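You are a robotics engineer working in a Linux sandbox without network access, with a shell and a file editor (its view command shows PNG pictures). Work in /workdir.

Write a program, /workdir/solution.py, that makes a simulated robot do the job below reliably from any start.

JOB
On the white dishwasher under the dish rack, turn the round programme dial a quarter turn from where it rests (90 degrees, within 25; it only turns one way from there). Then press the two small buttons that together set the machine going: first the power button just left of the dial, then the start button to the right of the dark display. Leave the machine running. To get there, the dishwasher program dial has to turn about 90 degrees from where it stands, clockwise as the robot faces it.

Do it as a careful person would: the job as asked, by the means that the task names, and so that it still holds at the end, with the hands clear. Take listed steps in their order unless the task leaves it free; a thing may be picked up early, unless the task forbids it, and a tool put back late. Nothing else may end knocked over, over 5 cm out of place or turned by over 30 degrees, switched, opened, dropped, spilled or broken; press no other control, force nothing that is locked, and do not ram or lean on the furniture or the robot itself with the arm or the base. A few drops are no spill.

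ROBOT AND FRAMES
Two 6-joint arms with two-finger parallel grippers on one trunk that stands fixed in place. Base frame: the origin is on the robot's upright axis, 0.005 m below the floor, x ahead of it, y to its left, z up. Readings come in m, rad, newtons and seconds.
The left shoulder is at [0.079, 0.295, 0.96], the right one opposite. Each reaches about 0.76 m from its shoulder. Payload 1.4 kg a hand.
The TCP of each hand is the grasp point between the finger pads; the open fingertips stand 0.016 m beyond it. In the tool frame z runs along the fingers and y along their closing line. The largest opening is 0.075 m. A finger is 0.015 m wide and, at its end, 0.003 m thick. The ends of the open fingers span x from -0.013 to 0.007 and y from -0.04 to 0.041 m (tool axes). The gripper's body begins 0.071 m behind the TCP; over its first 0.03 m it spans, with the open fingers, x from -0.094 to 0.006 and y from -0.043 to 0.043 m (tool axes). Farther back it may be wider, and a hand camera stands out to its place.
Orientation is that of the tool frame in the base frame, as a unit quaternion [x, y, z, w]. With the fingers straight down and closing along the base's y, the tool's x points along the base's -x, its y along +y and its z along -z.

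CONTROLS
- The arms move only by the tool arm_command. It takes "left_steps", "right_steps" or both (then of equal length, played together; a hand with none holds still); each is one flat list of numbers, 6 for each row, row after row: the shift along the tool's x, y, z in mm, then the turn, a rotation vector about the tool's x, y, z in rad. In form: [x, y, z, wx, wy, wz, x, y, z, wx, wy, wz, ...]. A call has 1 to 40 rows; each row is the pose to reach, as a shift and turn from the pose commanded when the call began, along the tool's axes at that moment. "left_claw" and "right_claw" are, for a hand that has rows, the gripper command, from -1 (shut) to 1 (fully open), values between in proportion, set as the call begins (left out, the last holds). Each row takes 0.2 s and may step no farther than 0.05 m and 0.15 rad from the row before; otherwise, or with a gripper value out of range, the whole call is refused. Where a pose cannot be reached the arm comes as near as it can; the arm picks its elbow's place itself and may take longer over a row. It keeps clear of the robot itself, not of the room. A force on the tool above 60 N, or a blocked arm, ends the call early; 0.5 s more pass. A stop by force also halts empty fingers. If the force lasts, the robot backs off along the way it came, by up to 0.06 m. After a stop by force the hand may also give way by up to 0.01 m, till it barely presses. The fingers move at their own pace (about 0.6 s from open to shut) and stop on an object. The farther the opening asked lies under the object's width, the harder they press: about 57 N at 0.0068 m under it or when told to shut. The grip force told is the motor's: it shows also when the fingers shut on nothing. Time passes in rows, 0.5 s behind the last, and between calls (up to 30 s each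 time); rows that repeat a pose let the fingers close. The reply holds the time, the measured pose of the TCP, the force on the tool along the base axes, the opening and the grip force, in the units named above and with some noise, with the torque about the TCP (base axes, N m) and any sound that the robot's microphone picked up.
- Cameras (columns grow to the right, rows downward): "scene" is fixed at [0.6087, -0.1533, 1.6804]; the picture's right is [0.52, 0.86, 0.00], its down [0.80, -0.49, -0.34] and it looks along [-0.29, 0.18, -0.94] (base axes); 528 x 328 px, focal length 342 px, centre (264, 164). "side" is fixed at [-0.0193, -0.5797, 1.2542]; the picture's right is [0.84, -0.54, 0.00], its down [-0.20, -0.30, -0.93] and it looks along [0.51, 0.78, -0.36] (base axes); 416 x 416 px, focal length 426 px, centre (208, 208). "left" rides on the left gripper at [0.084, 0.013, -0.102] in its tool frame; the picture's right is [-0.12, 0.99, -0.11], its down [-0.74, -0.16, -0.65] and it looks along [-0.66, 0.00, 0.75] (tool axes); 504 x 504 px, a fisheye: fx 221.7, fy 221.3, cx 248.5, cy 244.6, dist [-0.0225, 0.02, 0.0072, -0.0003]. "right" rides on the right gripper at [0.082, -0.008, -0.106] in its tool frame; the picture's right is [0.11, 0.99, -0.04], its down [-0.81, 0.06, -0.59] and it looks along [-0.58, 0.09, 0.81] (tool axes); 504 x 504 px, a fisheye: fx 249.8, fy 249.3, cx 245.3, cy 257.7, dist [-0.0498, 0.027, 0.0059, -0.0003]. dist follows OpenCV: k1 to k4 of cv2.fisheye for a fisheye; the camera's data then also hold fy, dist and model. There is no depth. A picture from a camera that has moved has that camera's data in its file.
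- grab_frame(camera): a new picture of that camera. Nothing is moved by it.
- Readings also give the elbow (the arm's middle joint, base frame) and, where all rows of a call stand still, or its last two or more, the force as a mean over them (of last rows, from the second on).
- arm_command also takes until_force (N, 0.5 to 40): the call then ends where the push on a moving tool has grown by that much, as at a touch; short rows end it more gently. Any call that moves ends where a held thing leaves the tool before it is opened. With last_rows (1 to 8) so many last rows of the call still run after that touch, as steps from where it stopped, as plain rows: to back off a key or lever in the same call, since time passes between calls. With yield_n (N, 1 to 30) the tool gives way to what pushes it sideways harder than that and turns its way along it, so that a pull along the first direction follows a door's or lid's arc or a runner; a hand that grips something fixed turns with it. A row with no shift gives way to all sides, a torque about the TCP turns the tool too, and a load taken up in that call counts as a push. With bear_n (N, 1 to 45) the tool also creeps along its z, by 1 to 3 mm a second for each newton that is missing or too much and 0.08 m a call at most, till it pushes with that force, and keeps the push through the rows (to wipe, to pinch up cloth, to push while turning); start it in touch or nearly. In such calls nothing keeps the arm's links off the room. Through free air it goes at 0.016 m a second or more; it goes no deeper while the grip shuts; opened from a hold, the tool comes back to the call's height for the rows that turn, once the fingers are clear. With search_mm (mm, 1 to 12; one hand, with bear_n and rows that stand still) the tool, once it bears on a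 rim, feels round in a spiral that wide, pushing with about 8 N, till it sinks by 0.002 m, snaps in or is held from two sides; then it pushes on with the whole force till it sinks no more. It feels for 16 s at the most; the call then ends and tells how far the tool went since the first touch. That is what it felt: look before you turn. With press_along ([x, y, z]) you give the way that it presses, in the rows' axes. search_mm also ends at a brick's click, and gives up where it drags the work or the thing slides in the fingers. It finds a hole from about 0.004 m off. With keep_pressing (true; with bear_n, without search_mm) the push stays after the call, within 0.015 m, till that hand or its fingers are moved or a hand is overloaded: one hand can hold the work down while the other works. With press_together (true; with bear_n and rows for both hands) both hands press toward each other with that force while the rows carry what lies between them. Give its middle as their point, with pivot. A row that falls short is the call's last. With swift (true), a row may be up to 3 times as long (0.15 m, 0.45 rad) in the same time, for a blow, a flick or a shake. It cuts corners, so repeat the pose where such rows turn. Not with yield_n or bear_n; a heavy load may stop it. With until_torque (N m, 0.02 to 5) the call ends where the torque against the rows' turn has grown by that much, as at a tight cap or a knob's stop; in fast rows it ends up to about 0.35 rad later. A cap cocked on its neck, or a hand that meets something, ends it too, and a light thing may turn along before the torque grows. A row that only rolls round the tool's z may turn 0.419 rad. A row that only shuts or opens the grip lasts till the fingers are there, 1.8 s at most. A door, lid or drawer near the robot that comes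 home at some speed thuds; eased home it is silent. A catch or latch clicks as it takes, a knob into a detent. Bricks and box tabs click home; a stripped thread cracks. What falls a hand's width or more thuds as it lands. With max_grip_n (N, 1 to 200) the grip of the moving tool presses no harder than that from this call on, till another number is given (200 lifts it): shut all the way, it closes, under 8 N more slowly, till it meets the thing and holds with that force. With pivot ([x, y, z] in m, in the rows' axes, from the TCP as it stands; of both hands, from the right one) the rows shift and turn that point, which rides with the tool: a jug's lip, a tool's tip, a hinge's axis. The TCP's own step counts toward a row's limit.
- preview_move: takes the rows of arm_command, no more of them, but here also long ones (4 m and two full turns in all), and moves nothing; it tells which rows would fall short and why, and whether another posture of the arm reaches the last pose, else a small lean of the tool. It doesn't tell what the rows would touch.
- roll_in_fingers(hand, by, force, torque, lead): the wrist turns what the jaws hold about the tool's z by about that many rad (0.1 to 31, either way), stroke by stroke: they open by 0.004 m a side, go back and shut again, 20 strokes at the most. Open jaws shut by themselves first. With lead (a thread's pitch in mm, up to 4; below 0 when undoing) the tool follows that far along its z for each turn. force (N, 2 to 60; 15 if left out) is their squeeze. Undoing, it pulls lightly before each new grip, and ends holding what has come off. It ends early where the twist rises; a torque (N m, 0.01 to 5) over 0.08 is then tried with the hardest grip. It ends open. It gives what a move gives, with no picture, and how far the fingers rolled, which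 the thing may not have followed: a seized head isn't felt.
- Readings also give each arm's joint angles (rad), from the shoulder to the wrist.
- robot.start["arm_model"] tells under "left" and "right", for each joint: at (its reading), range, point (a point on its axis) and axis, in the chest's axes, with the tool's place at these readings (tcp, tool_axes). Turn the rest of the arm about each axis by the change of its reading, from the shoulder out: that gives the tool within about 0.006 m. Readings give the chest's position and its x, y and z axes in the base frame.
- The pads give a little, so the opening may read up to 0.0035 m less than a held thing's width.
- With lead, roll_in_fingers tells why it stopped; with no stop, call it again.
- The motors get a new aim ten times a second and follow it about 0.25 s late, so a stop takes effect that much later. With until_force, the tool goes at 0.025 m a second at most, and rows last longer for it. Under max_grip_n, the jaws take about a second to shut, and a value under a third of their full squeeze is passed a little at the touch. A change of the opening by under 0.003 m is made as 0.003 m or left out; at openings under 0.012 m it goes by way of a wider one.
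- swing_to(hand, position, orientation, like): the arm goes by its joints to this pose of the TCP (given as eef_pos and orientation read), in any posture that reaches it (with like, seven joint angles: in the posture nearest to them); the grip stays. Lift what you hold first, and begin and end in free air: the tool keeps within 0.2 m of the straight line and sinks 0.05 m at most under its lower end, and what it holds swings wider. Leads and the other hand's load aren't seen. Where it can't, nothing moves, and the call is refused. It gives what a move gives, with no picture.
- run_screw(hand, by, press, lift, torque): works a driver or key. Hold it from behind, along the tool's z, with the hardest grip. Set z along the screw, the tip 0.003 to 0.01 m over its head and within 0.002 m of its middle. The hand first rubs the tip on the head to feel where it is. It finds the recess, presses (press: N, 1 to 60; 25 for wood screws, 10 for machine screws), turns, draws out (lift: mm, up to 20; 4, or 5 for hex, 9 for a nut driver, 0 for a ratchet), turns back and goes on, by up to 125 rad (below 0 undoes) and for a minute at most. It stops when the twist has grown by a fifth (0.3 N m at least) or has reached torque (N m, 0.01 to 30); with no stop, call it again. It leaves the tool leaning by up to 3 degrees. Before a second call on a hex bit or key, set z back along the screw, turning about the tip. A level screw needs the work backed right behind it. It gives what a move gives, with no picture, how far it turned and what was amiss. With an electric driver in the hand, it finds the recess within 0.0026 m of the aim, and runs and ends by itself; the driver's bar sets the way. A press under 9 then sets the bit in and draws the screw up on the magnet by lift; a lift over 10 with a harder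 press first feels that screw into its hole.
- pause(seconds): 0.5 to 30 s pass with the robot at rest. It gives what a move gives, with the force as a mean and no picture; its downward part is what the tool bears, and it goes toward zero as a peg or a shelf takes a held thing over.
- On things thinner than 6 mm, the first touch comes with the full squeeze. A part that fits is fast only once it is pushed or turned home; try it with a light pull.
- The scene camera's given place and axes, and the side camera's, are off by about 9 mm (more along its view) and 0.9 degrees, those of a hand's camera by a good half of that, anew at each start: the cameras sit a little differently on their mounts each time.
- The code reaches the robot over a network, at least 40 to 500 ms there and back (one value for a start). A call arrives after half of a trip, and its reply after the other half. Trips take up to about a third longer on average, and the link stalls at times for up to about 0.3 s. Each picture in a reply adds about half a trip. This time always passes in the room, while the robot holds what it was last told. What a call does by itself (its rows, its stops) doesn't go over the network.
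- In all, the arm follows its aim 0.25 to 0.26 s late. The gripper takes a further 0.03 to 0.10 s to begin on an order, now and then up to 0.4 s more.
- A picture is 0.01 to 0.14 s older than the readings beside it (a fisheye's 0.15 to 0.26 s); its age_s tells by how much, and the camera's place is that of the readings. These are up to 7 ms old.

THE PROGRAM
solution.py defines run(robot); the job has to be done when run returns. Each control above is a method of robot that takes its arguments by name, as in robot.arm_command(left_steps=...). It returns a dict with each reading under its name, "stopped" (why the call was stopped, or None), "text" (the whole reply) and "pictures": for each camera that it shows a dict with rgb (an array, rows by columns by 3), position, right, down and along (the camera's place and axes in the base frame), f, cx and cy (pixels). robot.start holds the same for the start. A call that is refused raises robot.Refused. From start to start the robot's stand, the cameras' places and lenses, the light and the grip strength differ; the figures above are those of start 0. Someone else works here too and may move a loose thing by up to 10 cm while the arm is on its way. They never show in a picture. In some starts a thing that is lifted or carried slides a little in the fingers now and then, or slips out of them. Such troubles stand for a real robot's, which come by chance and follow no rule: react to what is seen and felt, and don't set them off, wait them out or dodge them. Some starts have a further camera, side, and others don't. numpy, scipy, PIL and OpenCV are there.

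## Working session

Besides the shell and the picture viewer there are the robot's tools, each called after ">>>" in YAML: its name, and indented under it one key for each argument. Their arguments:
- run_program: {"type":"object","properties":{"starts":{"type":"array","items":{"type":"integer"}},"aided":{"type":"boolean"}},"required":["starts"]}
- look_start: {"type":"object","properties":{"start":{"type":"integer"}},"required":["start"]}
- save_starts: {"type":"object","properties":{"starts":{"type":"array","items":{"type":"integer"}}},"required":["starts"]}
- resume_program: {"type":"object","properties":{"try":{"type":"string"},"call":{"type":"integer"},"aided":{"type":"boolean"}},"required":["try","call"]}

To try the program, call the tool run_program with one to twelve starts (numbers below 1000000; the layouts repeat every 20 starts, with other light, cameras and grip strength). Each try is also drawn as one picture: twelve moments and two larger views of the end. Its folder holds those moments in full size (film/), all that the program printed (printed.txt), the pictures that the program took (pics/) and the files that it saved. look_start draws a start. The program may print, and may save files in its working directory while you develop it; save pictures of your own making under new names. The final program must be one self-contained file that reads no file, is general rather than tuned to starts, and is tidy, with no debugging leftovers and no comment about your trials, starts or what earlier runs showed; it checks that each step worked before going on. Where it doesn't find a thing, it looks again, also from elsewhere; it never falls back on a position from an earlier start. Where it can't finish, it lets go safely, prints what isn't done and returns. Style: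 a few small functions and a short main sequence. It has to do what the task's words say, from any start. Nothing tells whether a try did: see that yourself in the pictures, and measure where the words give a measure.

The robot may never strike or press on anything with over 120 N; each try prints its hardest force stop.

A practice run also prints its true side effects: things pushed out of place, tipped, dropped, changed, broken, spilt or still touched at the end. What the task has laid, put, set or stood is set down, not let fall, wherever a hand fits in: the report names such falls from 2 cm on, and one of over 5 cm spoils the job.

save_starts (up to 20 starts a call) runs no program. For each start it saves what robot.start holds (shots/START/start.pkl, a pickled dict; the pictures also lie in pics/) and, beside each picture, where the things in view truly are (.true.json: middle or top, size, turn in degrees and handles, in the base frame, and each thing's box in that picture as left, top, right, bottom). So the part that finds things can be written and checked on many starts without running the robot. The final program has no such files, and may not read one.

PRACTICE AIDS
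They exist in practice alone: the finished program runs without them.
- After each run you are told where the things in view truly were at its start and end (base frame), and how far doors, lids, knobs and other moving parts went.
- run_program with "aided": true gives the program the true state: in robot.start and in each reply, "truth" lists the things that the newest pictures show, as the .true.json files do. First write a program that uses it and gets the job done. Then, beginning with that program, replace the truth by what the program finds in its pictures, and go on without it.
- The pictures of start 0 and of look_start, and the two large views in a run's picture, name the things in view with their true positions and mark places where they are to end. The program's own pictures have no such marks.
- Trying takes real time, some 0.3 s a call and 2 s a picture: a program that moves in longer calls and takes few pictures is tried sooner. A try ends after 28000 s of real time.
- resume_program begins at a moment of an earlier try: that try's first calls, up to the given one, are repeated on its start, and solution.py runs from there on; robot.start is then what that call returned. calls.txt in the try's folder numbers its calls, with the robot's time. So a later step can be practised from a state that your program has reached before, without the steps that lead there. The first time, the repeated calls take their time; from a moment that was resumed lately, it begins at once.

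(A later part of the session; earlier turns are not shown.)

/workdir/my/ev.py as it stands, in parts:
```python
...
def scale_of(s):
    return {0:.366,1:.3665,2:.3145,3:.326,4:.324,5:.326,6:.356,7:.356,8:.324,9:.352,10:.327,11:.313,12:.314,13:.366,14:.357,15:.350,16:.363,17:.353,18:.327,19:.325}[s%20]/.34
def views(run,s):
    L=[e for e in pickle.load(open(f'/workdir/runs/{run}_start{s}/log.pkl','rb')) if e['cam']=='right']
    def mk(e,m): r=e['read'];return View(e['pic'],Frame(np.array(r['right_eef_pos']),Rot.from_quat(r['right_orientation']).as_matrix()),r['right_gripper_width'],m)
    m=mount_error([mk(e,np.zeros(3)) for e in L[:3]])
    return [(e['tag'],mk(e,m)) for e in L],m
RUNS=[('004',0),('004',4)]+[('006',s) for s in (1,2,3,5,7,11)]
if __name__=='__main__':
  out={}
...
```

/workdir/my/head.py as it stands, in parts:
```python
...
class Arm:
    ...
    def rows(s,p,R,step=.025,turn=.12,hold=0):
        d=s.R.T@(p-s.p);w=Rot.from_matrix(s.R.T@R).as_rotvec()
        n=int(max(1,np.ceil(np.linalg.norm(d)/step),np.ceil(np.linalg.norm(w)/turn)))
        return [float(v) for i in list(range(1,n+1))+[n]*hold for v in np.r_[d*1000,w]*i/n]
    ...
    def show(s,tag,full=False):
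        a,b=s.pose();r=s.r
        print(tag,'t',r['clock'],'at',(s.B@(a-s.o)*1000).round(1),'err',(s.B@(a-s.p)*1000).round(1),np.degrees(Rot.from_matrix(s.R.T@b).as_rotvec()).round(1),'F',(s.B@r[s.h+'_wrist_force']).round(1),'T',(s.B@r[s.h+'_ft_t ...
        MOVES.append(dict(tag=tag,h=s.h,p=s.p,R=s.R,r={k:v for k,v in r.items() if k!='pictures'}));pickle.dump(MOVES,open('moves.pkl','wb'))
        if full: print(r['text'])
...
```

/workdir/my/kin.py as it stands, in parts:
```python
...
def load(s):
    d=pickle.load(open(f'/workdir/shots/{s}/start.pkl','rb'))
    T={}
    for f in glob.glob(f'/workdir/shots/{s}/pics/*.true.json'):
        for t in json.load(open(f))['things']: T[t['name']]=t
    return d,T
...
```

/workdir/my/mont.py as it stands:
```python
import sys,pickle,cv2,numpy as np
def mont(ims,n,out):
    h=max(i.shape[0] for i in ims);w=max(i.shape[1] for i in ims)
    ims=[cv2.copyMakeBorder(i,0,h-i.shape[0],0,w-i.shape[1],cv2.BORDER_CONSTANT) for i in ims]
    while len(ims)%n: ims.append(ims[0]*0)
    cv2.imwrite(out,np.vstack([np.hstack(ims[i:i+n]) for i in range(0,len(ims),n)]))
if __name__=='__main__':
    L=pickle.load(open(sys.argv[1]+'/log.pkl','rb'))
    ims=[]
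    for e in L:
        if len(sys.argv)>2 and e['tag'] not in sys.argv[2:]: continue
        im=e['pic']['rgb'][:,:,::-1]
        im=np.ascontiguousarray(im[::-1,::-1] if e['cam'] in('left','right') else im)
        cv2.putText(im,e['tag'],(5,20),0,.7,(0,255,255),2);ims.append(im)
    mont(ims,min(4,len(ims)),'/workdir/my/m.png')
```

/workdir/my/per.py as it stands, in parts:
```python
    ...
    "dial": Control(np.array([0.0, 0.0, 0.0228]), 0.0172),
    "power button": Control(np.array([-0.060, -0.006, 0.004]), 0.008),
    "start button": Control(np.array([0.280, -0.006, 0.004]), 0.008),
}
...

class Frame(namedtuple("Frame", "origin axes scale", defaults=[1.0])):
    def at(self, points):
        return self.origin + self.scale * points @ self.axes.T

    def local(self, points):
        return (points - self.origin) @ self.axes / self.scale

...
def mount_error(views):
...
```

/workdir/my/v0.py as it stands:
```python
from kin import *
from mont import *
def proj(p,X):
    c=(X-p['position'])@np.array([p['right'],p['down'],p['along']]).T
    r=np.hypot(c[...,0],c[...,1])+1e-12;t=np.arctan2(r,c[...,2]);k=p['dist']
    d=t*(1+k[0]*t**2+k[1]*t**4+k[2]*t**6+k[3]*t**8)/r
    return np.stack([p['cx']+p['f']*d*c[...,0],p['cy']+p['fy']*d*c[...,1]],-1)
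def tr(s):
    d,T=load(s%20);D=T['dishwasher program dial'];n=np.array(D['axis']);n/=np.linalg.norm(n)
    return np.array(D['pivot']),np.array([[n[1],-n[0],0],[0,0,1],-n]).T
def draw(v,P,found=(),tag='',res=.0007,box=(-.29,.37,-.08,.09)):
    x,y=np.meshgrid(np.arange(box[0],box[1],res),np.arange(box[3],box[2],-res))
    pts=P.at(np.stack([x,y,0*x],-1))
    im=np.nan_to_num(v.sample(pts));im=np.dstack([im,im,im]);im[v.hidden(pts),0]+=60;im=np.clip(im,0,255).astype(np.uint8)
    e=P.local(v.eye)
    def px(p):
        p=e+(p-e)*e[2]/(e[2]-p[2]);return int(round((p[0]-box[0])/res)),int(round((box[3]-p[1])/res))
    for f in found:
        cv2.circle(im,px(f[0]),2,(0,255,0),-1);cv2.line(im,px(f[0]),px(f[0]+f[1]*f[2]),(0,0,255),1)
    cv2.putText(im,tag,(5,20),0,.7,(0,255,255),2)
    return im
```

View /workdir/my/m.png

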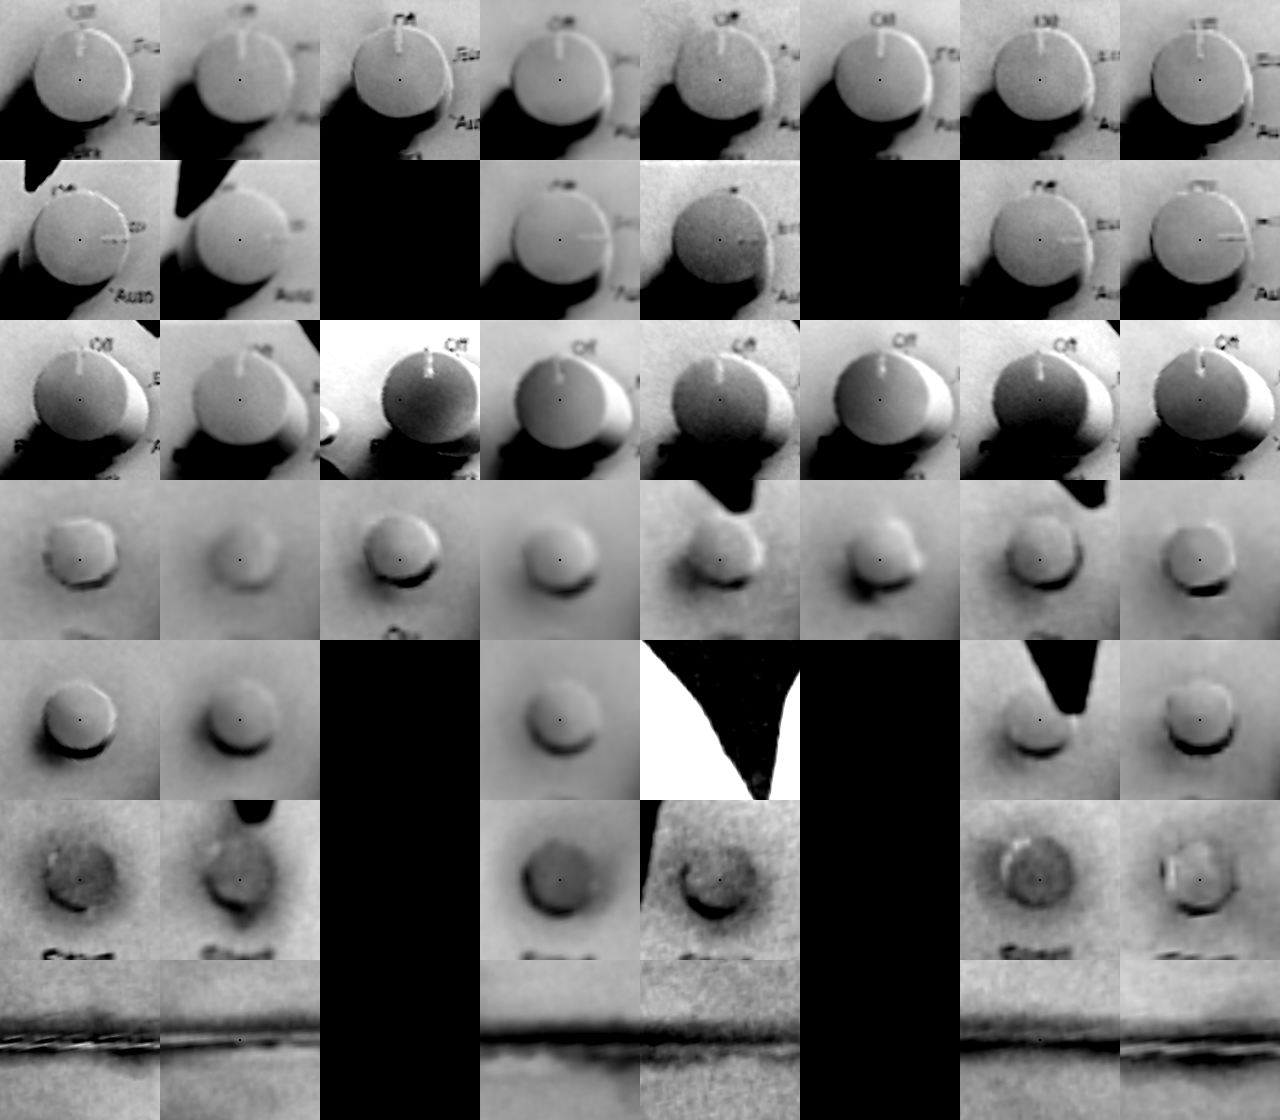

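```bash
cd /workdir && cat > my/sol.py <<'E'
"""Set the dishwasher going: a quarter turn of the dial, the power button, then the start button.

The right hand does the work. Its true place may lie centimetres from its readings, so the machine's front is
fitted anew to every picture of the hand's camera, and the fingers are steered relative to that fit.
"""
from collections import namedtuple

import numpy as np
from scipy import ndimage
from scipy.spatial.transform import Rotation

X, Y, Z = np.eye(3)

# The shape of the machine's front at scale 1: origin at the foot of the dial, x right, y up, z toward the robot.
Control = namedtuple("Control", "face radius foot_radius")
Edge = namedtuple("Edge", "middle normal length blur is_seam")  # a step's normal points to its dark side
CONTROLS = {
    "dial": Control(np.array([0.0, 0.0, 0.0228]), 0.0172, 0.0200),
    "power button": Control(np.array([-0.060, -0.006, 0.004]), 0.0075, 0.008),
    "start button": Control(np.array([0.280, -0.006, 0.004]), 0.0075, 0.008),
}
DISPLAY = np.array([0.1852, 0.0052, 0.001])
DISPLAY_HALF = np.array([0.0446, 0.0171, 0.0])
SIDES = ((-0.2547, -X), (0.3363, X))
EDGES = (
    [Edge(DISPLAY + DISPLAY_HALF * n, -n, 0.024, 0.0012, False) for n in (X, -X)]
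    + [Edge(DISPLAY + DISPLAY_HALF * n + x * X, -n, 0.03, 0.0012, False) for n in (Y, -Y) for x in (-0.025, 0.025)]
    + [Edge(np.array([x, 0.0503, -0.004]), Y, 0.04, 0.0012, True) for x in np.linspace(-0.225, 0.305, 12)]
    + [Edge(np.array([x, -0.0500, 0.0]), Y, 0.04, 0.0028, True) for x in np.linspace(-0.225, 0.305, 12)]
    + [Edge(np.array([x, y, 0.0]), n, 0.03, 0.0012, False) for x, n in SIDES for y in (-0.022, 0.022)]
    + [Edge(np.array([x, y, -0.004]), n, 0.04, 0.0012, False) for x, n in SIDES for y in (-0.14, -0.20, -0.26)]
)

# In the tool's frame: the middle of the fingers' ends, and their corner that faces the camera.
TIP = np.array([-0.001, 0.0, 0.016])
TIP_CORNER = np.array([0.006, 0.0, 0.016])
TIP_THICKNESS = 0.002

# Places (position, yaw, pitch) close to the robot: where the left hand waits, and from where the right one searches.
LEFT_REST = ((0.24, 0.30, 1.10), 0.0, 1.15)
LOOKOUTS = (
    ((0.34, -0.04, 0.89), 0.78, 0.38),
    ((0.36, -0.06, 0.93), 0.70, 0.40),
    ((0.33, -0.01, 0.86), 0.90, 0.50),
    ((0.36, -0.08, 0.90), 0.50, 0.45),
    ((0.30, 0.00, 0.92), 1.10, 0.45),
)

QUARTER_TURN = np.pi / 2
TURN_TOLERANCE = np.radians(14)
TRIES = 4


class Unfinished(Exception):
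    """A step could not be done."""


class Frame(namedtuple("Frame", "origin axes scale", defaults=[1.0])):
    def at(self, points):
        return self.origin + self.scale * points @ self.axes.T

    def local(self, points):
        return (points - self.origin) @ self.axes / self.scale


def unit(vector):
    return vector / np.linalg.norm(vector)


def rotation(vector):
    return Rotation.from_rotvec(vector).as_matrix()


def line(direction, start, stop, step):
    return np.arange(start, stop + step / 2, step)[:, None] * direction


def grid(first, second):
    """Every sum of a point from the first list and a point from the second."""
    return first[:, None] + second[None]


def upright(yaw):
    """The axes (right, up, toward the viewer) of an upright face that is looked at along this yaw."""
    return rotation(yaw * Z) @ np.c_[-Y, Z, -X]


def pointing(face_axes, pitch, yaw=0.0):
    """Tool axes that point at a face, turned left by yaw and down by pitch, with the camera underneath."""
    return face_axes @ rotation(yaw * Y) @ rotation(-pitch * X) @ np.c_[-Y, -X, -Z]


class Hand:
    """One arm and its latest readings."""

    def __init__(self, robot, side):
        self.robot, self.side, self.reply = robot, side, robot.start

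    def read(self, name):
        return np.array(self.reply[f"{self.side}_{name}"])

    @property
    def tool(self):
        return Frame(self.read("eef_pos"), Rotation.from_quat(self.read("orientation")).as_matrix())

    def move(self, shift=np.zeros(3), axes=None, step=0.025, rest=1, claw=None, **options):
        """Shift the TCP and turn the tool to these axes (base frame), then rest for some rows."""
        now = self.tool.axes
        turn = np.zeros(3) if axes is None else Rotation.from_matrix(now.T @ axes).as_rotvec()
        count = int(np.clip(np.ceil(max(np.linalg.norm(shift) / step, np.linalg.norm(turn) / 0.1)), 1, 40 - rest))
        shares = np.minimum(np.arange(1, count + rest + 1) / count, 1)
        options[f"{self.side}_steps"] = np.outer(shares, np.r_[1000 * shift @ now, turn]).ravel().tolist()
        if claw is not None:
            options[f"{self.side}_claw"] = claw
        self.reply = self.robot.arm_command(**options)

    def go(self, tip, axes=None, **options):
        """Take the fingertips to this place through free air."""
        tool = self.tool
        self.move(tip - (tool.axes if axes is None else axes) @ TIP - tool.origin, axes, **options)
        if self.reply["stopped"]:
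            raise Unfinished(f"the {self.side} arm was held up ({self.reply['stopped']})")


class View:
    """A picture of the hand's camera, looked up by points in the base frame."""

    def __init__(self, picture, hand, mount_error):
        self.picture, self.mount_error = picture, mount_error
        self.tool, self.opening = hand.tool, float(hand.read("gripper_width"))
        self.axes = np.array([picture[name] for name in ("right", "down", "along")]).T
        self.rgb = np.asarray(picture["rgb"], dtype=np.float32)
        self.grey = self.rgb.mean(axis=2)

    @property
    def eye(self):
        return self.picture["position"] + self.tool.axes @ self.mount_error

    def sample(self, points, image):
        """The image's values at these points; NaN outside the fisheye's field."""
        lens = self.picture
        x, y, z = np.moveaxis((points - self.eye) @ self.axes, -1, 0)
        radius = np.hypot(x, y) + 1e-12
        angle = np.arctan2(radius, z)
        spread = angle * np.polyval([*lens["dist"][::-1], 1], angle ** 2) / radius
        pixels = [lens["cy"] + lens["fy"] * spread * y, lens["cx"] + lens["f"] * spread * x]
        return np.where(angle < 1.04, ndimage.map_coordinates(image, pixels, order=1, cval=np.nan), np.nan)

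    def hidden(self, points):
        """Whether the gripper, two wedges on a body, covers these points."""
        eye = self.tool.local(self.eye)
        rays = self.tool.local(points) - eye
        reach = (TIP_CORNER[0] - eye[0]) / np.minimum(rays[..., 0], -1e-6)
        aside = np.abs(eye[1] + reach * rays[..., 1]) - self.opening / 2
        back = TIP_CORNER[2] - eye[2] - reach * rays[..., 2]
        return (back > 0.07) | ((back > -0.005) & (np.abs(aside) < 0.005 + 0.4 * back))

    def shade(self, points):
        """Log brightness at these points; NaN where they can't be seen."""
        return np.where(self.hidden(points), np.nan, np.log(self.sample(points, self.grey) + 20))

    def pixel_size(self, panel, point, direction):
        """The length on the panel, along this direction, that one pixel covers."""
        ray = point - panel.local(self.eye)
        return ray @ ray / np.sqrt(ray @ ray - (ray @ direction) ** 2) / self.picture["f"]


def find_mount_error(views):
    """How far the camera sits from its given place in the tool's frame, by where the open fingertips show."""
    view = views[-1]
    brightest = np.max([v.grey for v in views if abs(v.opening - view.opening) < 0.001], axis=0)
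    matrix, wanted = [], []
    for side in (-Y, Y):
        corner = TIP_CORNER + side * (view.opening + TIP_THICKNESS) / 2
        points = corner + grid(line(Z, -0.028, 0.022, 0.0002), line(Y, -0.024, 0.024, 0.0002))
        patch = view.sample(view.tool.at(points), brightest)
        labels, _ = ndimage.label(patch < (np.percentile(patch[:25], 5) + np.median(patch)) / 2)
        finger = labels == 1 + np.argmax(np.bincount(labels[0], minlength=2)[1:])
        length = finger.any(axis=1).sum()
        if not (finger[0].any() and 10 < length < len(patch)):
            return None
        end = slice(length - 6, length)
        seen = np.r_[points[end][finger[end]].mean(axis=0)[:2], points[length - 1, 0, 2]]
        ray = unit(seen - view.tool.local(view.eye))
        matrix.append(np.eye(3) - np.outer(ray, ray))
        wanted.append(matrix[-1] @ (corner - view.tool.local(view.picture["position"])))
    error = np.linalg.lstsq(np.vstack(matrix), np.concatenate(wanted), rcond=None)[0]
    return error if np.linalg.norm(error) < 0.03 else None


def find_edge(view, panel, edge, window):
    """How far along its normal an edge lies from its expected place: NaN if it is missing, None if out of sight."""
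    pixel = view.pixel_size(panel, edge.middle, edge.normal)
    blur = max(edge.blur, 0.8 * pixel)
    across = line(edge.normal, -window - 2 * blur, window + 2 * blur, blur / 6)
    along = line(X + Y - np.abs(edge.normal), -edge.length / 2, edge.length / 2, 0.002)
    strips = view.shade(panel.at(edge.middle + grid(along, across)))
    clear = np.isfinite(strips).all(axis=1)
    if clear.mean() < 0.6 or pixel > 0.004:
        return None
    profile = strips[clear].mean(axis=0)
    if edge.is_seam:
        response = 36 * ndimage.gaussian_filter1d(profile - profile.mean(), 6, order=2)
    else:
        response = -6 * ndimage.gaussian_filter1d(np.exp(profile - profile.max()), 6, order=1)
    offset = across[np.argmax(response)] @ edge.normal
    return offset if response.max() > 0.025 and abs(offset) < window else np.nan


def find_control(view, panel, control, window):
    """How far a round control lies from its expected place: NaN if it is missing, None if out of sight."""
    pixel = view.pixel_size(panel, control.face, X)
    if pixel > control.radius / 5:
        return None
    angles = np.linspace(0, 2 * np.pi, 36, endpoint=False)
    outward = np.outer(np.cos(angles), X) + np.outer(np.sin(angles), Y)
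    shifts = grid(line(X, -window, window, 0.0006), line(Y, -window, window, 0.0006)).reshape(-1, 3)

    def contrast(centre, radius):
        outer, inner = (view.shade(panel.at(centre + grid(shifts, (radius + d) * outward))) for d in (pixel, -pixel))
        return np.sqrt(np.abs(ndimage.convolve1d(outer - inner, np.ones(3) / 3, axis=1, mode="wrap")))

    near_side = outward @ unit(panel.local(view.eye) - control.face) > 0.1
    rims = np.c_[contrast(control.face, control.radius),
                 contrast(control.face * (X + Y), control.foot_radius)[:, near_side]]
    clear = np.isfinite(rims).all(axis=0)
    if clear.mean() < 0.7:
        return None
    scores = rims[:, clear].mean(axis=1)
    shift = shifts[np.argmax(scores)]
    distinct = scores.max() > max(0.17, 1.12 * np.median(scores)) and np.abs(shift).max() < window - 0.0005
    return shift if distinct else np.full(3, np.nan)


def measure(view, panel, window):
    """The points, normals and offsets of all edges and controls in sight."""
    marks = [(edge.middle, edge.normal, find_edge(view, panel, edge, window)) for edge in EDGES]
    for control in CONTROLS.values():
        shift = find_control(view, panel, control, min(window, control.radius / 2))
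        if shift is not None:
            marks += [(control.face, normal, shift @ normal) for normal in (X, Y)]
    table = np.array([np.r_[mark] for mark in marks if mark[2] is not None]).reshape(-1, 7)
    return table[:, :3], table[:, 3:6], table[:, 6]


def adjust(view, panel, points, normals, offsets):
    """One robust, damped least-squares step of the panel's pose; also gives the errors that remain, in pixels."""
    pixels = np.array([view.pixel_size(panel, *mark) for mark in zip(points, normals)])
    rays = points - panel.local(view.eye)
    gain = normals - np.outer((normals * rays).sum(axis=1) / rays[:, 2], Z)
    centre = points.mean(axis=0)
    jacobian = np.c_[gain, np.cross(points - centre, gain)] / pixels[:, None]
    errors = offsets / pixels
    damping = np.diag(np.repeat([0.01, 0.02], 3) ** -2.0)
    weights = np.ones(len(errors))
    for _ in range(8):
        change = np.linalg.solve((jacobian.T * weights) @ jacobian + damping, jacobian.T @ (weights * errors))
        remains = errors - jacobian @ change
        weights = 1 / (1 + remains ** 2)
    turn = rotation(change[3:])
    return Frame(panel.at(centre + change[:3] - turn @ centre), panel.axes @ turn, panel.scale), remains


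def fit_panel(view, panel):
    """Refine a guess at the panel. Also gives the share of marks in sight that match, in the worse of x and y."""
    for window in (0.010, 0.010, 0.007, 0.005, 0.004):
        points, normals, offsets = measure(view, panel, window)
        found = np.isfinite(offsets)
        if found.sum() < 6:
            return 0.0, panel
        panel, remains = adjust(view, panel, points[found], normals[found], offsets[found])
    matched = np.abs(normals[found][np.abs(remains) < 2, :2]).sum(axis=0)
    return (matched / np.maximum(np.abs(normals[:, :2]).sum(axis=0), [1.5, 8])).min(), panel


def best_fit(view, guesses, least):
    """The panel as fitted from the best of these guesses, or None if none of them matches well enough."""
    best = None
    for guess in guesses:
        share, panel = fit_panel(view, guess)
        if share > least:
            least, best = share, panel
        if share > 0.8:
            break
    return best


def guesses_by_display(view):
    """Poses of the panel that would make one of the picture's dark oblong patches its display."""
    heading = np.arctan2(view.tool.axes[1, 2], view.tool.axes[0, 2])
    points = grid(line(Y, -0.3, 0.2, 0.001), line(X, -0.45, 0.45, 0.001)) - 0.4 * Z
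    for turn in (0.0, 0.12, -0.12, 0.24, -0.24):
        wall = Frame(view.eye, upright(heading + turn))
        shade = np.nan_to_num(view.shade(wall.at(points)))
        dark = (shade > 0) & (shade < ndimage.grey_closing(shade, size=(70, 3)) - 0.45)
        labels, _ = ndimage.label(ndimage.binary_fill_holes(ndimage.binary_opening(dark, np.ones((7, 7)))))
        for label, box in enumerate(ndimage.find_objects(labels), 1):
            patch = points[box][labels[box] == label]
            spreads, directions = np.linalg.eigh(np.cov(patch[:, :2].T))
            height, width = np.sqrt(12 * spreads)
            if 0.02 < height < 0.06 and 1.8 < width / height < 3.6:
                nearness = np.sqrt(width * height / (4 * DISPLAY_HALF[0] * DISPLAY_HALF[1]))
                axes = wall.axes @ rotation(np.arctan(directions[1, 1] / (directions[0, 1] + 1e-9)) * Z)
                yield Frame(wall.at(patch.mean(axis=0) / nearness) - axes @ DISPLAY, axes)


def guesses_around(panel):
    """This pose of the panel, then others ever farther to its sides."""
    shifts = grid(line(X, -0.02, 0.02, 0.01), line(Y, -0.024, 0.024, 0.012)).reshape(-1, 3)
    return [panel._replace(origin=panel.at(shift)) for shift in sorted(shifts, key=np.linalg.norm)]


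def pointer_angle(view, panel, centre):
    """The angle of the bar on the dial's face, clockwise from straight up, or None if it doesn't stand out."""
    angles = np.radians(np.arange(0, 360, 2))
    outward = np.outer(np.sin(angles), X) + np.outer(np.cos(angles), Y)
    spokes = centre + np.linspace(0.008, 0.0135, 10)[:, None, None] * outward
    left, middle, right = (view.shade(panel.at(spokes + d * np.cross(outward, Z))) for d in (-0.002, 0, 0.002))
    ridge = np.nan_to_num(np.abs((middle - (left + right) / 2).mean(axis=0)))
    best = angles[np.argmax(ridge)]
    return best if ridge.max() > max(0.01, 1.8 * ridge[np.cos(angles - best) < 0.85].max()) else None


def lit_digits(view, panel):
    """Where the display glows red, as a mask over its window."""
    points = panel.at(DISPLAY + grid(line(Y, -0.011, 0.011, 0.0005), line(X, -0.026, 0.026, 0.0005)))
    red, green = (np.nan_to_num(view.sample(points, view.rgb[..., channel])) for channel in (0, 1))
    return (red > max(80, 0.6 * red.max())) & (red > green + 20)


class Machine:
    """What the hand's camera has shown of the dishwasher, in the frame of the hand's latest readings."""

    def __init__(self, hand):
        self.hand, self.panel, self.mount_error = hand, None, np.zeros(3)
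        self.views = [View(hand.robot.start["pictures"][hand.side], hand, self.mount_error)]
        self.viewpoints = []
        self.sightings = {name: [] for name in CONTROLS}

    def picture(self):
        reply = self.hand.robot.grab_frame(camera=self.hand.side)
        self.views.append(View(reply["pictures"][self.hand.side], self.hand, self.mount_error))
        return self.views[-1]

    def look(self):
        """Fit the panel to a new picture and note where its controls show. Tells whether it was found."""
        view = self.picture()
        panel = self.panel and best_fit(view, guesses_around(self.panel), 0.55)
        panel = panel or best_fit(view, guesses_by_display(view), 0.7)
        if panel is None:
            return False
        viewpoint = panel.local(view.eye)
        scale = self.panel.scale if self.panel else 1.0
        self.panel = Frame(view.eye - scale * panel.axes @ viewpoint, panel.axes, scale)
        self.viewpoints.append((view, viewpoint))
        for name, control in CONTROLS.items():
            shift = find_control(view, panel, control, 0.005)
            if shift is not None and np.isfinite(shift).all():
                self.sightings[name].append(control.face + shift)
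        return True

    def calibrate(self):
        """Place the camera by the open fingertips, and size the panel by how far the camera has travelled."""
        error = find_mount_error(self.views)
        if error is not None:
            self.mount_error[:] = error
        travel = np.linalg.norm(np.std([view.eye[:2] for view, _ in self.viewpoints], axis=0))
        seen_travel = np.linalg.norm(np.std([viewpoint[::2] for _, viewpoint in self.viewpoints], axis=0))
        scale = travel / seen_travel if travel > 0.03 else self.panel.scale
        view, viewpoint = self.viewpoints[-1]
        self.panel = Frame(view.eye - scale * self.panel.axes @ viewpoint, self.panel.axes, scale)
        return error is not None and travel > 0.03 and 0.8 < scale < 1.25

    def place(self, name):
        """The middle of a control's face on the panel."""
        return np.median([CONTROLS[name].face] + self.sightings[name], axis=0)

    def hover(self, point, gap, axes=None, **options):
        """Take the fingertips to this distance before a point of the panel."""
        self.hand.go(self.panel.at(point) + gap * self.panel.axes[:, 2], axes, **options)

    def miss(self, point):
        """The way from a point of the panel to the fingertips, in metres along the panel's axes."""
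        return (self.hand.tool.at(TIP) - self.panel.at(point)) @ self.panel.axes


def find_machine(machine):
    """Find the panel from afar, then take its measure on the way toward it."""
    for position, yaw, pitch in LOOKOUTS:
        machine.hand.go(np.array(position), pointing(upright(yaw), pitch), claw=1, rest=2)
        if machine.look():
            break
    else:
        raise Unfinished("the dishwasher's panel was not found")
    machine.calibrate()
    for x, y, gap in ((0.06, 0.02, 0.13), (0.03, 0.0, 0.09), (0.02, -0.005, 0.06), (0.04, -0.02, 0.07)):
        machine.hover(np.array([x, y, 0.0]), gap, pointing(machine.panel.axes, 0.4), rest=2)
        if machine.look() and machine.calibrate() and gap < 0.08:
            return
    raise Unfinished("the panel could not be measured")


def sight(machine, name):
    """A control's place; one that no picture has shown yet is looked for from several sides."""
    for aside in (0.0, -0.04, -0.08):
        if machine.sightings[name]:
            break
        machine.hover(CONTROLS[name].face + aside * X + 0.02 * Y, 0.07, pointing(machine.panel.axes, 0.3, -0.3))
        machine.look()
    if not machine.sightings[name]:
        raise Unfinished(f"the {name} was not seen")
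    return machine.place(name)


def line_up(machine, point, axes, gaps, tolerance):
    """Close in on a point with a look after each step. Steps in one direction keep the joints' friction steady."""
    for attempt in range(TRIES):
        machine.hover(point, gaps[0], axes)
        seen = machine.look()
        for gap in gaps[1:]:
            machine.hover(point, gap, step=0.005)
            seen = machine.look()
        if seen and np.linalg.norm(machine.miss(point)[:2]) < tolerance + 0.001 * attempt:
            return
        back_off(machine, gaps[0] - gaps[-1])
    raise Unfinished("the fingers could not be lined up")


def back_off(machine, distance):
    """Draw straight back from the panel; the lift makes up for the arm's dip as its joints reverse."""
    machine.hand.move(machine.panel.axes @ np.array([0.0, 0.012, distance]), step=0.015)


def read_dial(machine, pitch):
    """The pointer's angle, looked at from several sides if need be, or None if it can't be made out."""
    centre = sight(machine, "dial")
    for roll in (0.0, -0.5, 0.5):
        axes = pointing(machine.panel.axes @ rotation(-roll * Z), pitch)
        machine.hover(centre, 0.035, axes, rest=2)
        angle = pointer_angle(machine.views[-1], machine.panel, centre) if machine.look() else None
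        if angle is not None:
            return angle
    return None


def twist_dial(machine, angle, pitch):
    """Grip the dial, turn it clockwise by this angle and let go. Gives how far the hand turned while holding it."""
    hand = machine.hand
    foot = machine.place("dial") * (X + Y)
    line_up(machine, foot, pointing(machine.panel.axes @ rotation(angle / 2 * Z), pitch), (0.06, 0.042, 0.028), 0.005)
    machine.hover(foot, 0.009, step=0.005)
    hand.move(claw=-1, max_grip_n=25, rest=5)
    width = 2 * CONTROLS["dial"].foot_radius * machine.panel.scale
    inward, before = -machine.panel.axes[:, 2], hand.tool.axes
    if abs(hand.read("gripper_width") - width) < 0.01:
        hand.move(axes=rotation(angle * inward) @ before)
    held = abs(hand.read("gripper_width") - width) < 0.01
    turned = Rotation.from_matrix(hand.tool.axes @ before.T).as_rotvec() @ inward
    hand.move(claw=1, max_grip_n=200, rest=3)
    back_off(machine, 0.035)
    return turned if held else 0.0


def turn_dial(machine):
    """Turn the dial till its pointer, or failing that the hand that held it, has gone a quarter turn."""
    pitch, turned = 0.3, 0.0
    first = read_dial(machine, pitch)
    for _ in range(TRIES):
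        turned += twist_dial(machine, np.clip(QUARTER_TURN - turned, -QUARTER_TURN, QUARTER_TURN), pitch)
        now = read_dial(machine, pitch)
        if first is not None and now is not None:
            turned = (now - first + QUARTER_TURN) % (2 * np.pi) - QUARTER_TURN
        if abs(turned - QUARTER_TURN) < TURN_TOLERANCE:
            return
    raise Unfinished(f"the dial has turned by {np.degrees(turned):.0f} degrees")


def pressing_pose(machine, name, least_pitch):
    """The spot on a button and the tool's axes for pressing it: in line with the arm, for the longest reach."""
    button = sight(machine, name)
    shoulder = np.array(machine.hand.robot.start["arm_model"]["right"]["point"][1])
    arm = unit(button - machine.panel.local(shoulder + machine.hand.reply["chest position"]))
    yaw = np.clip(-np.arctan2(arm[0], -arm[2]), -0.42, 0.0)
    pitch = max(least_pitch, -np.arcsin(arm[1]) - 0.17)
    return button - 0.005 * arm * (X + Y), pointing(machine.panel.axes, pitch, yaw)


def press(machine, name, least_pitch):
    """Push a button once with the shut fingertips, a little harder each time till it clicks, and draw back."""
    hand = machine.hand
    hand.move(claw=-1)
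    spot, axes = pressing_pose(machine, name, least_pitch)
    line_up(machine, spot, axes, (0.06, 0.038, 0.022, 0.010), 0.003)
    outward = machine.panel.axes[:, 2]
    friction = max(hand.read("wrist_force") @ outward, 6.0)
    for force in (10, 18, 28):
        stroke = machine.panel.axes @ (-machine.miss(spot) - (0.005 + force / 4000) * Z)
        growth = np.clip(friction + force - hand.read("wrist_force") @ outward, 5, 40)
        hand.move(stroke, step=0.0015, rest=0, until_force=float(growth))
        if "click" in str(hand.reply.get("heard")):
            break
    back_off(machine, 0.06)


def display_is_lit(machine):
    """Look at the display from above, so that the fingers don't cover it."""
    machine.hover(DISPLAY + 0.03 * Y - 0.03 * X, 0.08, pointing(machine.panel.axes, 0.25, -0.15))
    machine.look()
    return lit_digits(machine.views[-1], machine.panel).mean() > 0.05


def display_counts_down(machine):
    """Watch from a place clear of the machine whether the digits change."""
    machine.hover(DISPLAY + 0.04 * Y, 0.12, pointing(machine.panel.axes, 0.3, -0.25), rest=2)
    machine.look()
    first = lit_digits(machine.views[-1], machine.panel)
    for _ in range(5):
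        machine.hand.robot.pause(seconds=1.5)
        changed = ndimage.binary_opening(first ^ lit_digits(machine.picture(), machine.panel), np.ones((3, 3)))
        if changed.mean() > 0.01:
            return True
    return False


def press_until(machine, name, least_pitch, worked):
    for _ in range(TRIES):
        press(machine, name, least_pitch)
        if worked(machine):
            return
    raise Unfinished(f"the display did not answer the {name}")


def let_go(machine):
    """Release whatever is held and leave the panel."""
    hand = machine.hand
    try:
        if hand.read("gripper_width") > 0.005:
            hand.move(claw=1, max_grip_n=200, rest=3)
        if machine.panel and machine.miss(np.zeros(3))[2] < 0.06:
            back_off(machine, 0.06)
    except hand.robot.Refused as refusal:
        print(f"The hand could not draw back: {refusal}")


def run(robot):
    machine = Machine(Hand(robot, "right"))
    position, yaw, pitch = LEFT_REST
    to_do = ["turn the dial", "press the power button", "press the start button"]
    try:
        Hand(robot, "left").go(np.array(position), pointing(upright(yaw), pitch))
        find_machine(machine)
        turn_dial(machine)
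        to_do.pop(0)
        press_until(machine, "power button", 0.25, display_is_lit)
        to_do.pop(0)
        press_until(machine, "start button", 0.1, display_counts_down)
    except (Unfinished, robot.Refused) as trouble:
        let_go(machine)
        print(f"Not done: {', '.join(to_do)}. Reason: {trouble}")
E
cat > my/replay.py <<'E'
import sys,time,pickle,glob,numpy as np
import sol
from sol import *
from kin import load
from v0 import tr
from ev import scale_of
class Fake:
    def __init__(s,start): s.start=start
    def grab_frame(s,camera): return {'pictures':{camera:s.pic}}
def replay(path,skip=('end0','end1','end','Pclick','Sclick','Pmore','Smore','grip','turn1','turn2','open','Ptouch','Stouch')):
    s=int(path.split('start')[-1]);L=[e for e in pickle.load(open(path+'/log.pkl','rb')) if e['cam']=='right' and e['tag'] not in skip]
    if L[0]['tag']=='start': st=dict(L[0]['read'],pictures={'right':L[0]['pic']});L=L[1:];nc=4
    else: st=load(s)[0];nc=3
    rb=Fake(st);h=Hand(rb,'right');M=Machine(h)
    for i,e in enumerate(L):
        h.reply=e['read'];rb.pic=e['pic'];t=time.time();ok=M.look()
        if i<nc and ok: M.calibrate()
        yield s,e,M,ok,time.time()-t
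if __name__=='__main__':
  for path in sys.argv[1:]:
    o=''
    for s,e,M,ok,dt in replay(path):
        v=M.views[-1]
        sh=fit_panel(v,M.panel)[0] if ok else -1
        a=pointer_angle(v,M.panel,M.place('dial')) if ok else None
        o+=' %s:%.2f%s%s'%(e['tag'],sh,'(%.0fs)'%dt if dt>1 else '','' if e['tag'] not in('near','check','roll','out') else '<%s>'%(a and round(np.degrees(a))))
    print(s,'scale err %.3f'%(M.panel.scale/scale_of(s)-1),(M.mount_error*1000).round(1),[(len(M.sightings[n]),((M.place(n)-c.face)[:2]*1000).round(1).tolist()) for n,c in CONTROLS.items()]);print('  ',o)
E
cd my && python3 replay.py ../runs/004_start* ../runs/006_start*
```

```text
0 scale err 0.015 [ 1.5  2.5 -3. ] [(6, [0.0, -0.2]), (2, [-0.2, -0.2]), (2, [0.4, 0.4])]
    obs:1.00 mid:1.00 roll:1.00<356> out:1.00<86> P2:1.00 P3:1.00 S:1.00 S2:0.80(3s) S3:1.00
4 scale err -0.004 [-2.4  0.3  4. ] [(3, [-0.1, -0.8]), (2, [-0.2, -1.4]), (1, [0.2, -1.0])]
    obs:1.00 mid:1.00 roll:1.00<0.0> out:1.00<84> P2:1.00 P3:1.00 S:0.94 S2:1.00 S3:1.00
1 scale err 0.000 [-4.  -1.3  4.4] [(10, [-0.2, -0.8]), (4, [-0.2, -0.2]), (2, [0.4, -0.2])]
    obs:1.00(1s) mid:1.00 near:0.96<356> roll:1.00<2> check:1.00<90> P0:1.00 P30:1.00 P12:1.00 Pafter:1.00 D:0.96 S0:0.94 S30:1.00 S12:1.00 Safter:1.00
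11 scale err 0.018 [ 2.  -0.5  4.5] [(11, [-0.2, -0.8]), (3, [-0.1, -0.4]), (2, [1.0, 0.0])]
    obs:1.00 mid:1.00 near:1.00<0.0> roll:1.00<358> check:1.00<94> P0:1.00 P30:1.00 P12:1.00 Pafter:1.00 D:1.00 S0:1.00 S30:1.00 S12:1.00 Safter:1.00
2 scale err 0.005 [ 6.8  3.9 -6.8] [(10, [0.4, -0.8]), (5, [-0.8, -1.4]), (4, [0.4, -0.2])]
    obs:1.00 mid:1.00 near:1.00<4> roll:1.00<358> check:1.00<84> P0:1.00 P30:0.96 P12:1.00 Pafter:1.00 D:1.00 S0:1.00 S30:1.00 S12:1.00 Safter:1.00
3 scale err 0.013 [-7.3 -4.2  5.3] [(10, [-0.2, -0.8]), (1, [-0.7, -1.3]), (1, [0.2, 0.2])]
    obs:0.97 mid:0.96 near:1.00<0.0> roll:1.00<0.0> check:1.00<96> P0:1.00 P30:1.00 P12:0.96 Pafter:1.00 D:0.94 S0:1.00 S30:1.00 S12:0.88 Safter:1.00
5 scale err 0.013 [-2.6  1.7  4.1] [(10, [-0.2, -0.8]), (6, [-0.2, -1.4]), (4, [0.4, -0.2])]
    obs:1.00 mid:0.97 near:0.83<0.0> roll:1.00<4> check:1.00<88> P0:0.96 P30:1.00 P12:0.95 Pafter:1.00 D:0.93 S0:1.00 S30:1.00 S12:1.00 Safter:1.00
7 scale err 0.013 [-3.5 -2.4  0.2] [(10, [-0.2, -0.8]), (1, [-0.1, -0.7]), (2, [0.0, 0.0])]
    obs:1.00 mid:1.00 near:1.00<358> roll:1.00<0.0> check:1.00<90> P0:1.00 P30:0.95 P12:1.00 Pafter:1.00 D:0.96 S0:1.00 S30:1.00 S12:0.88 Safter:1.00
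```

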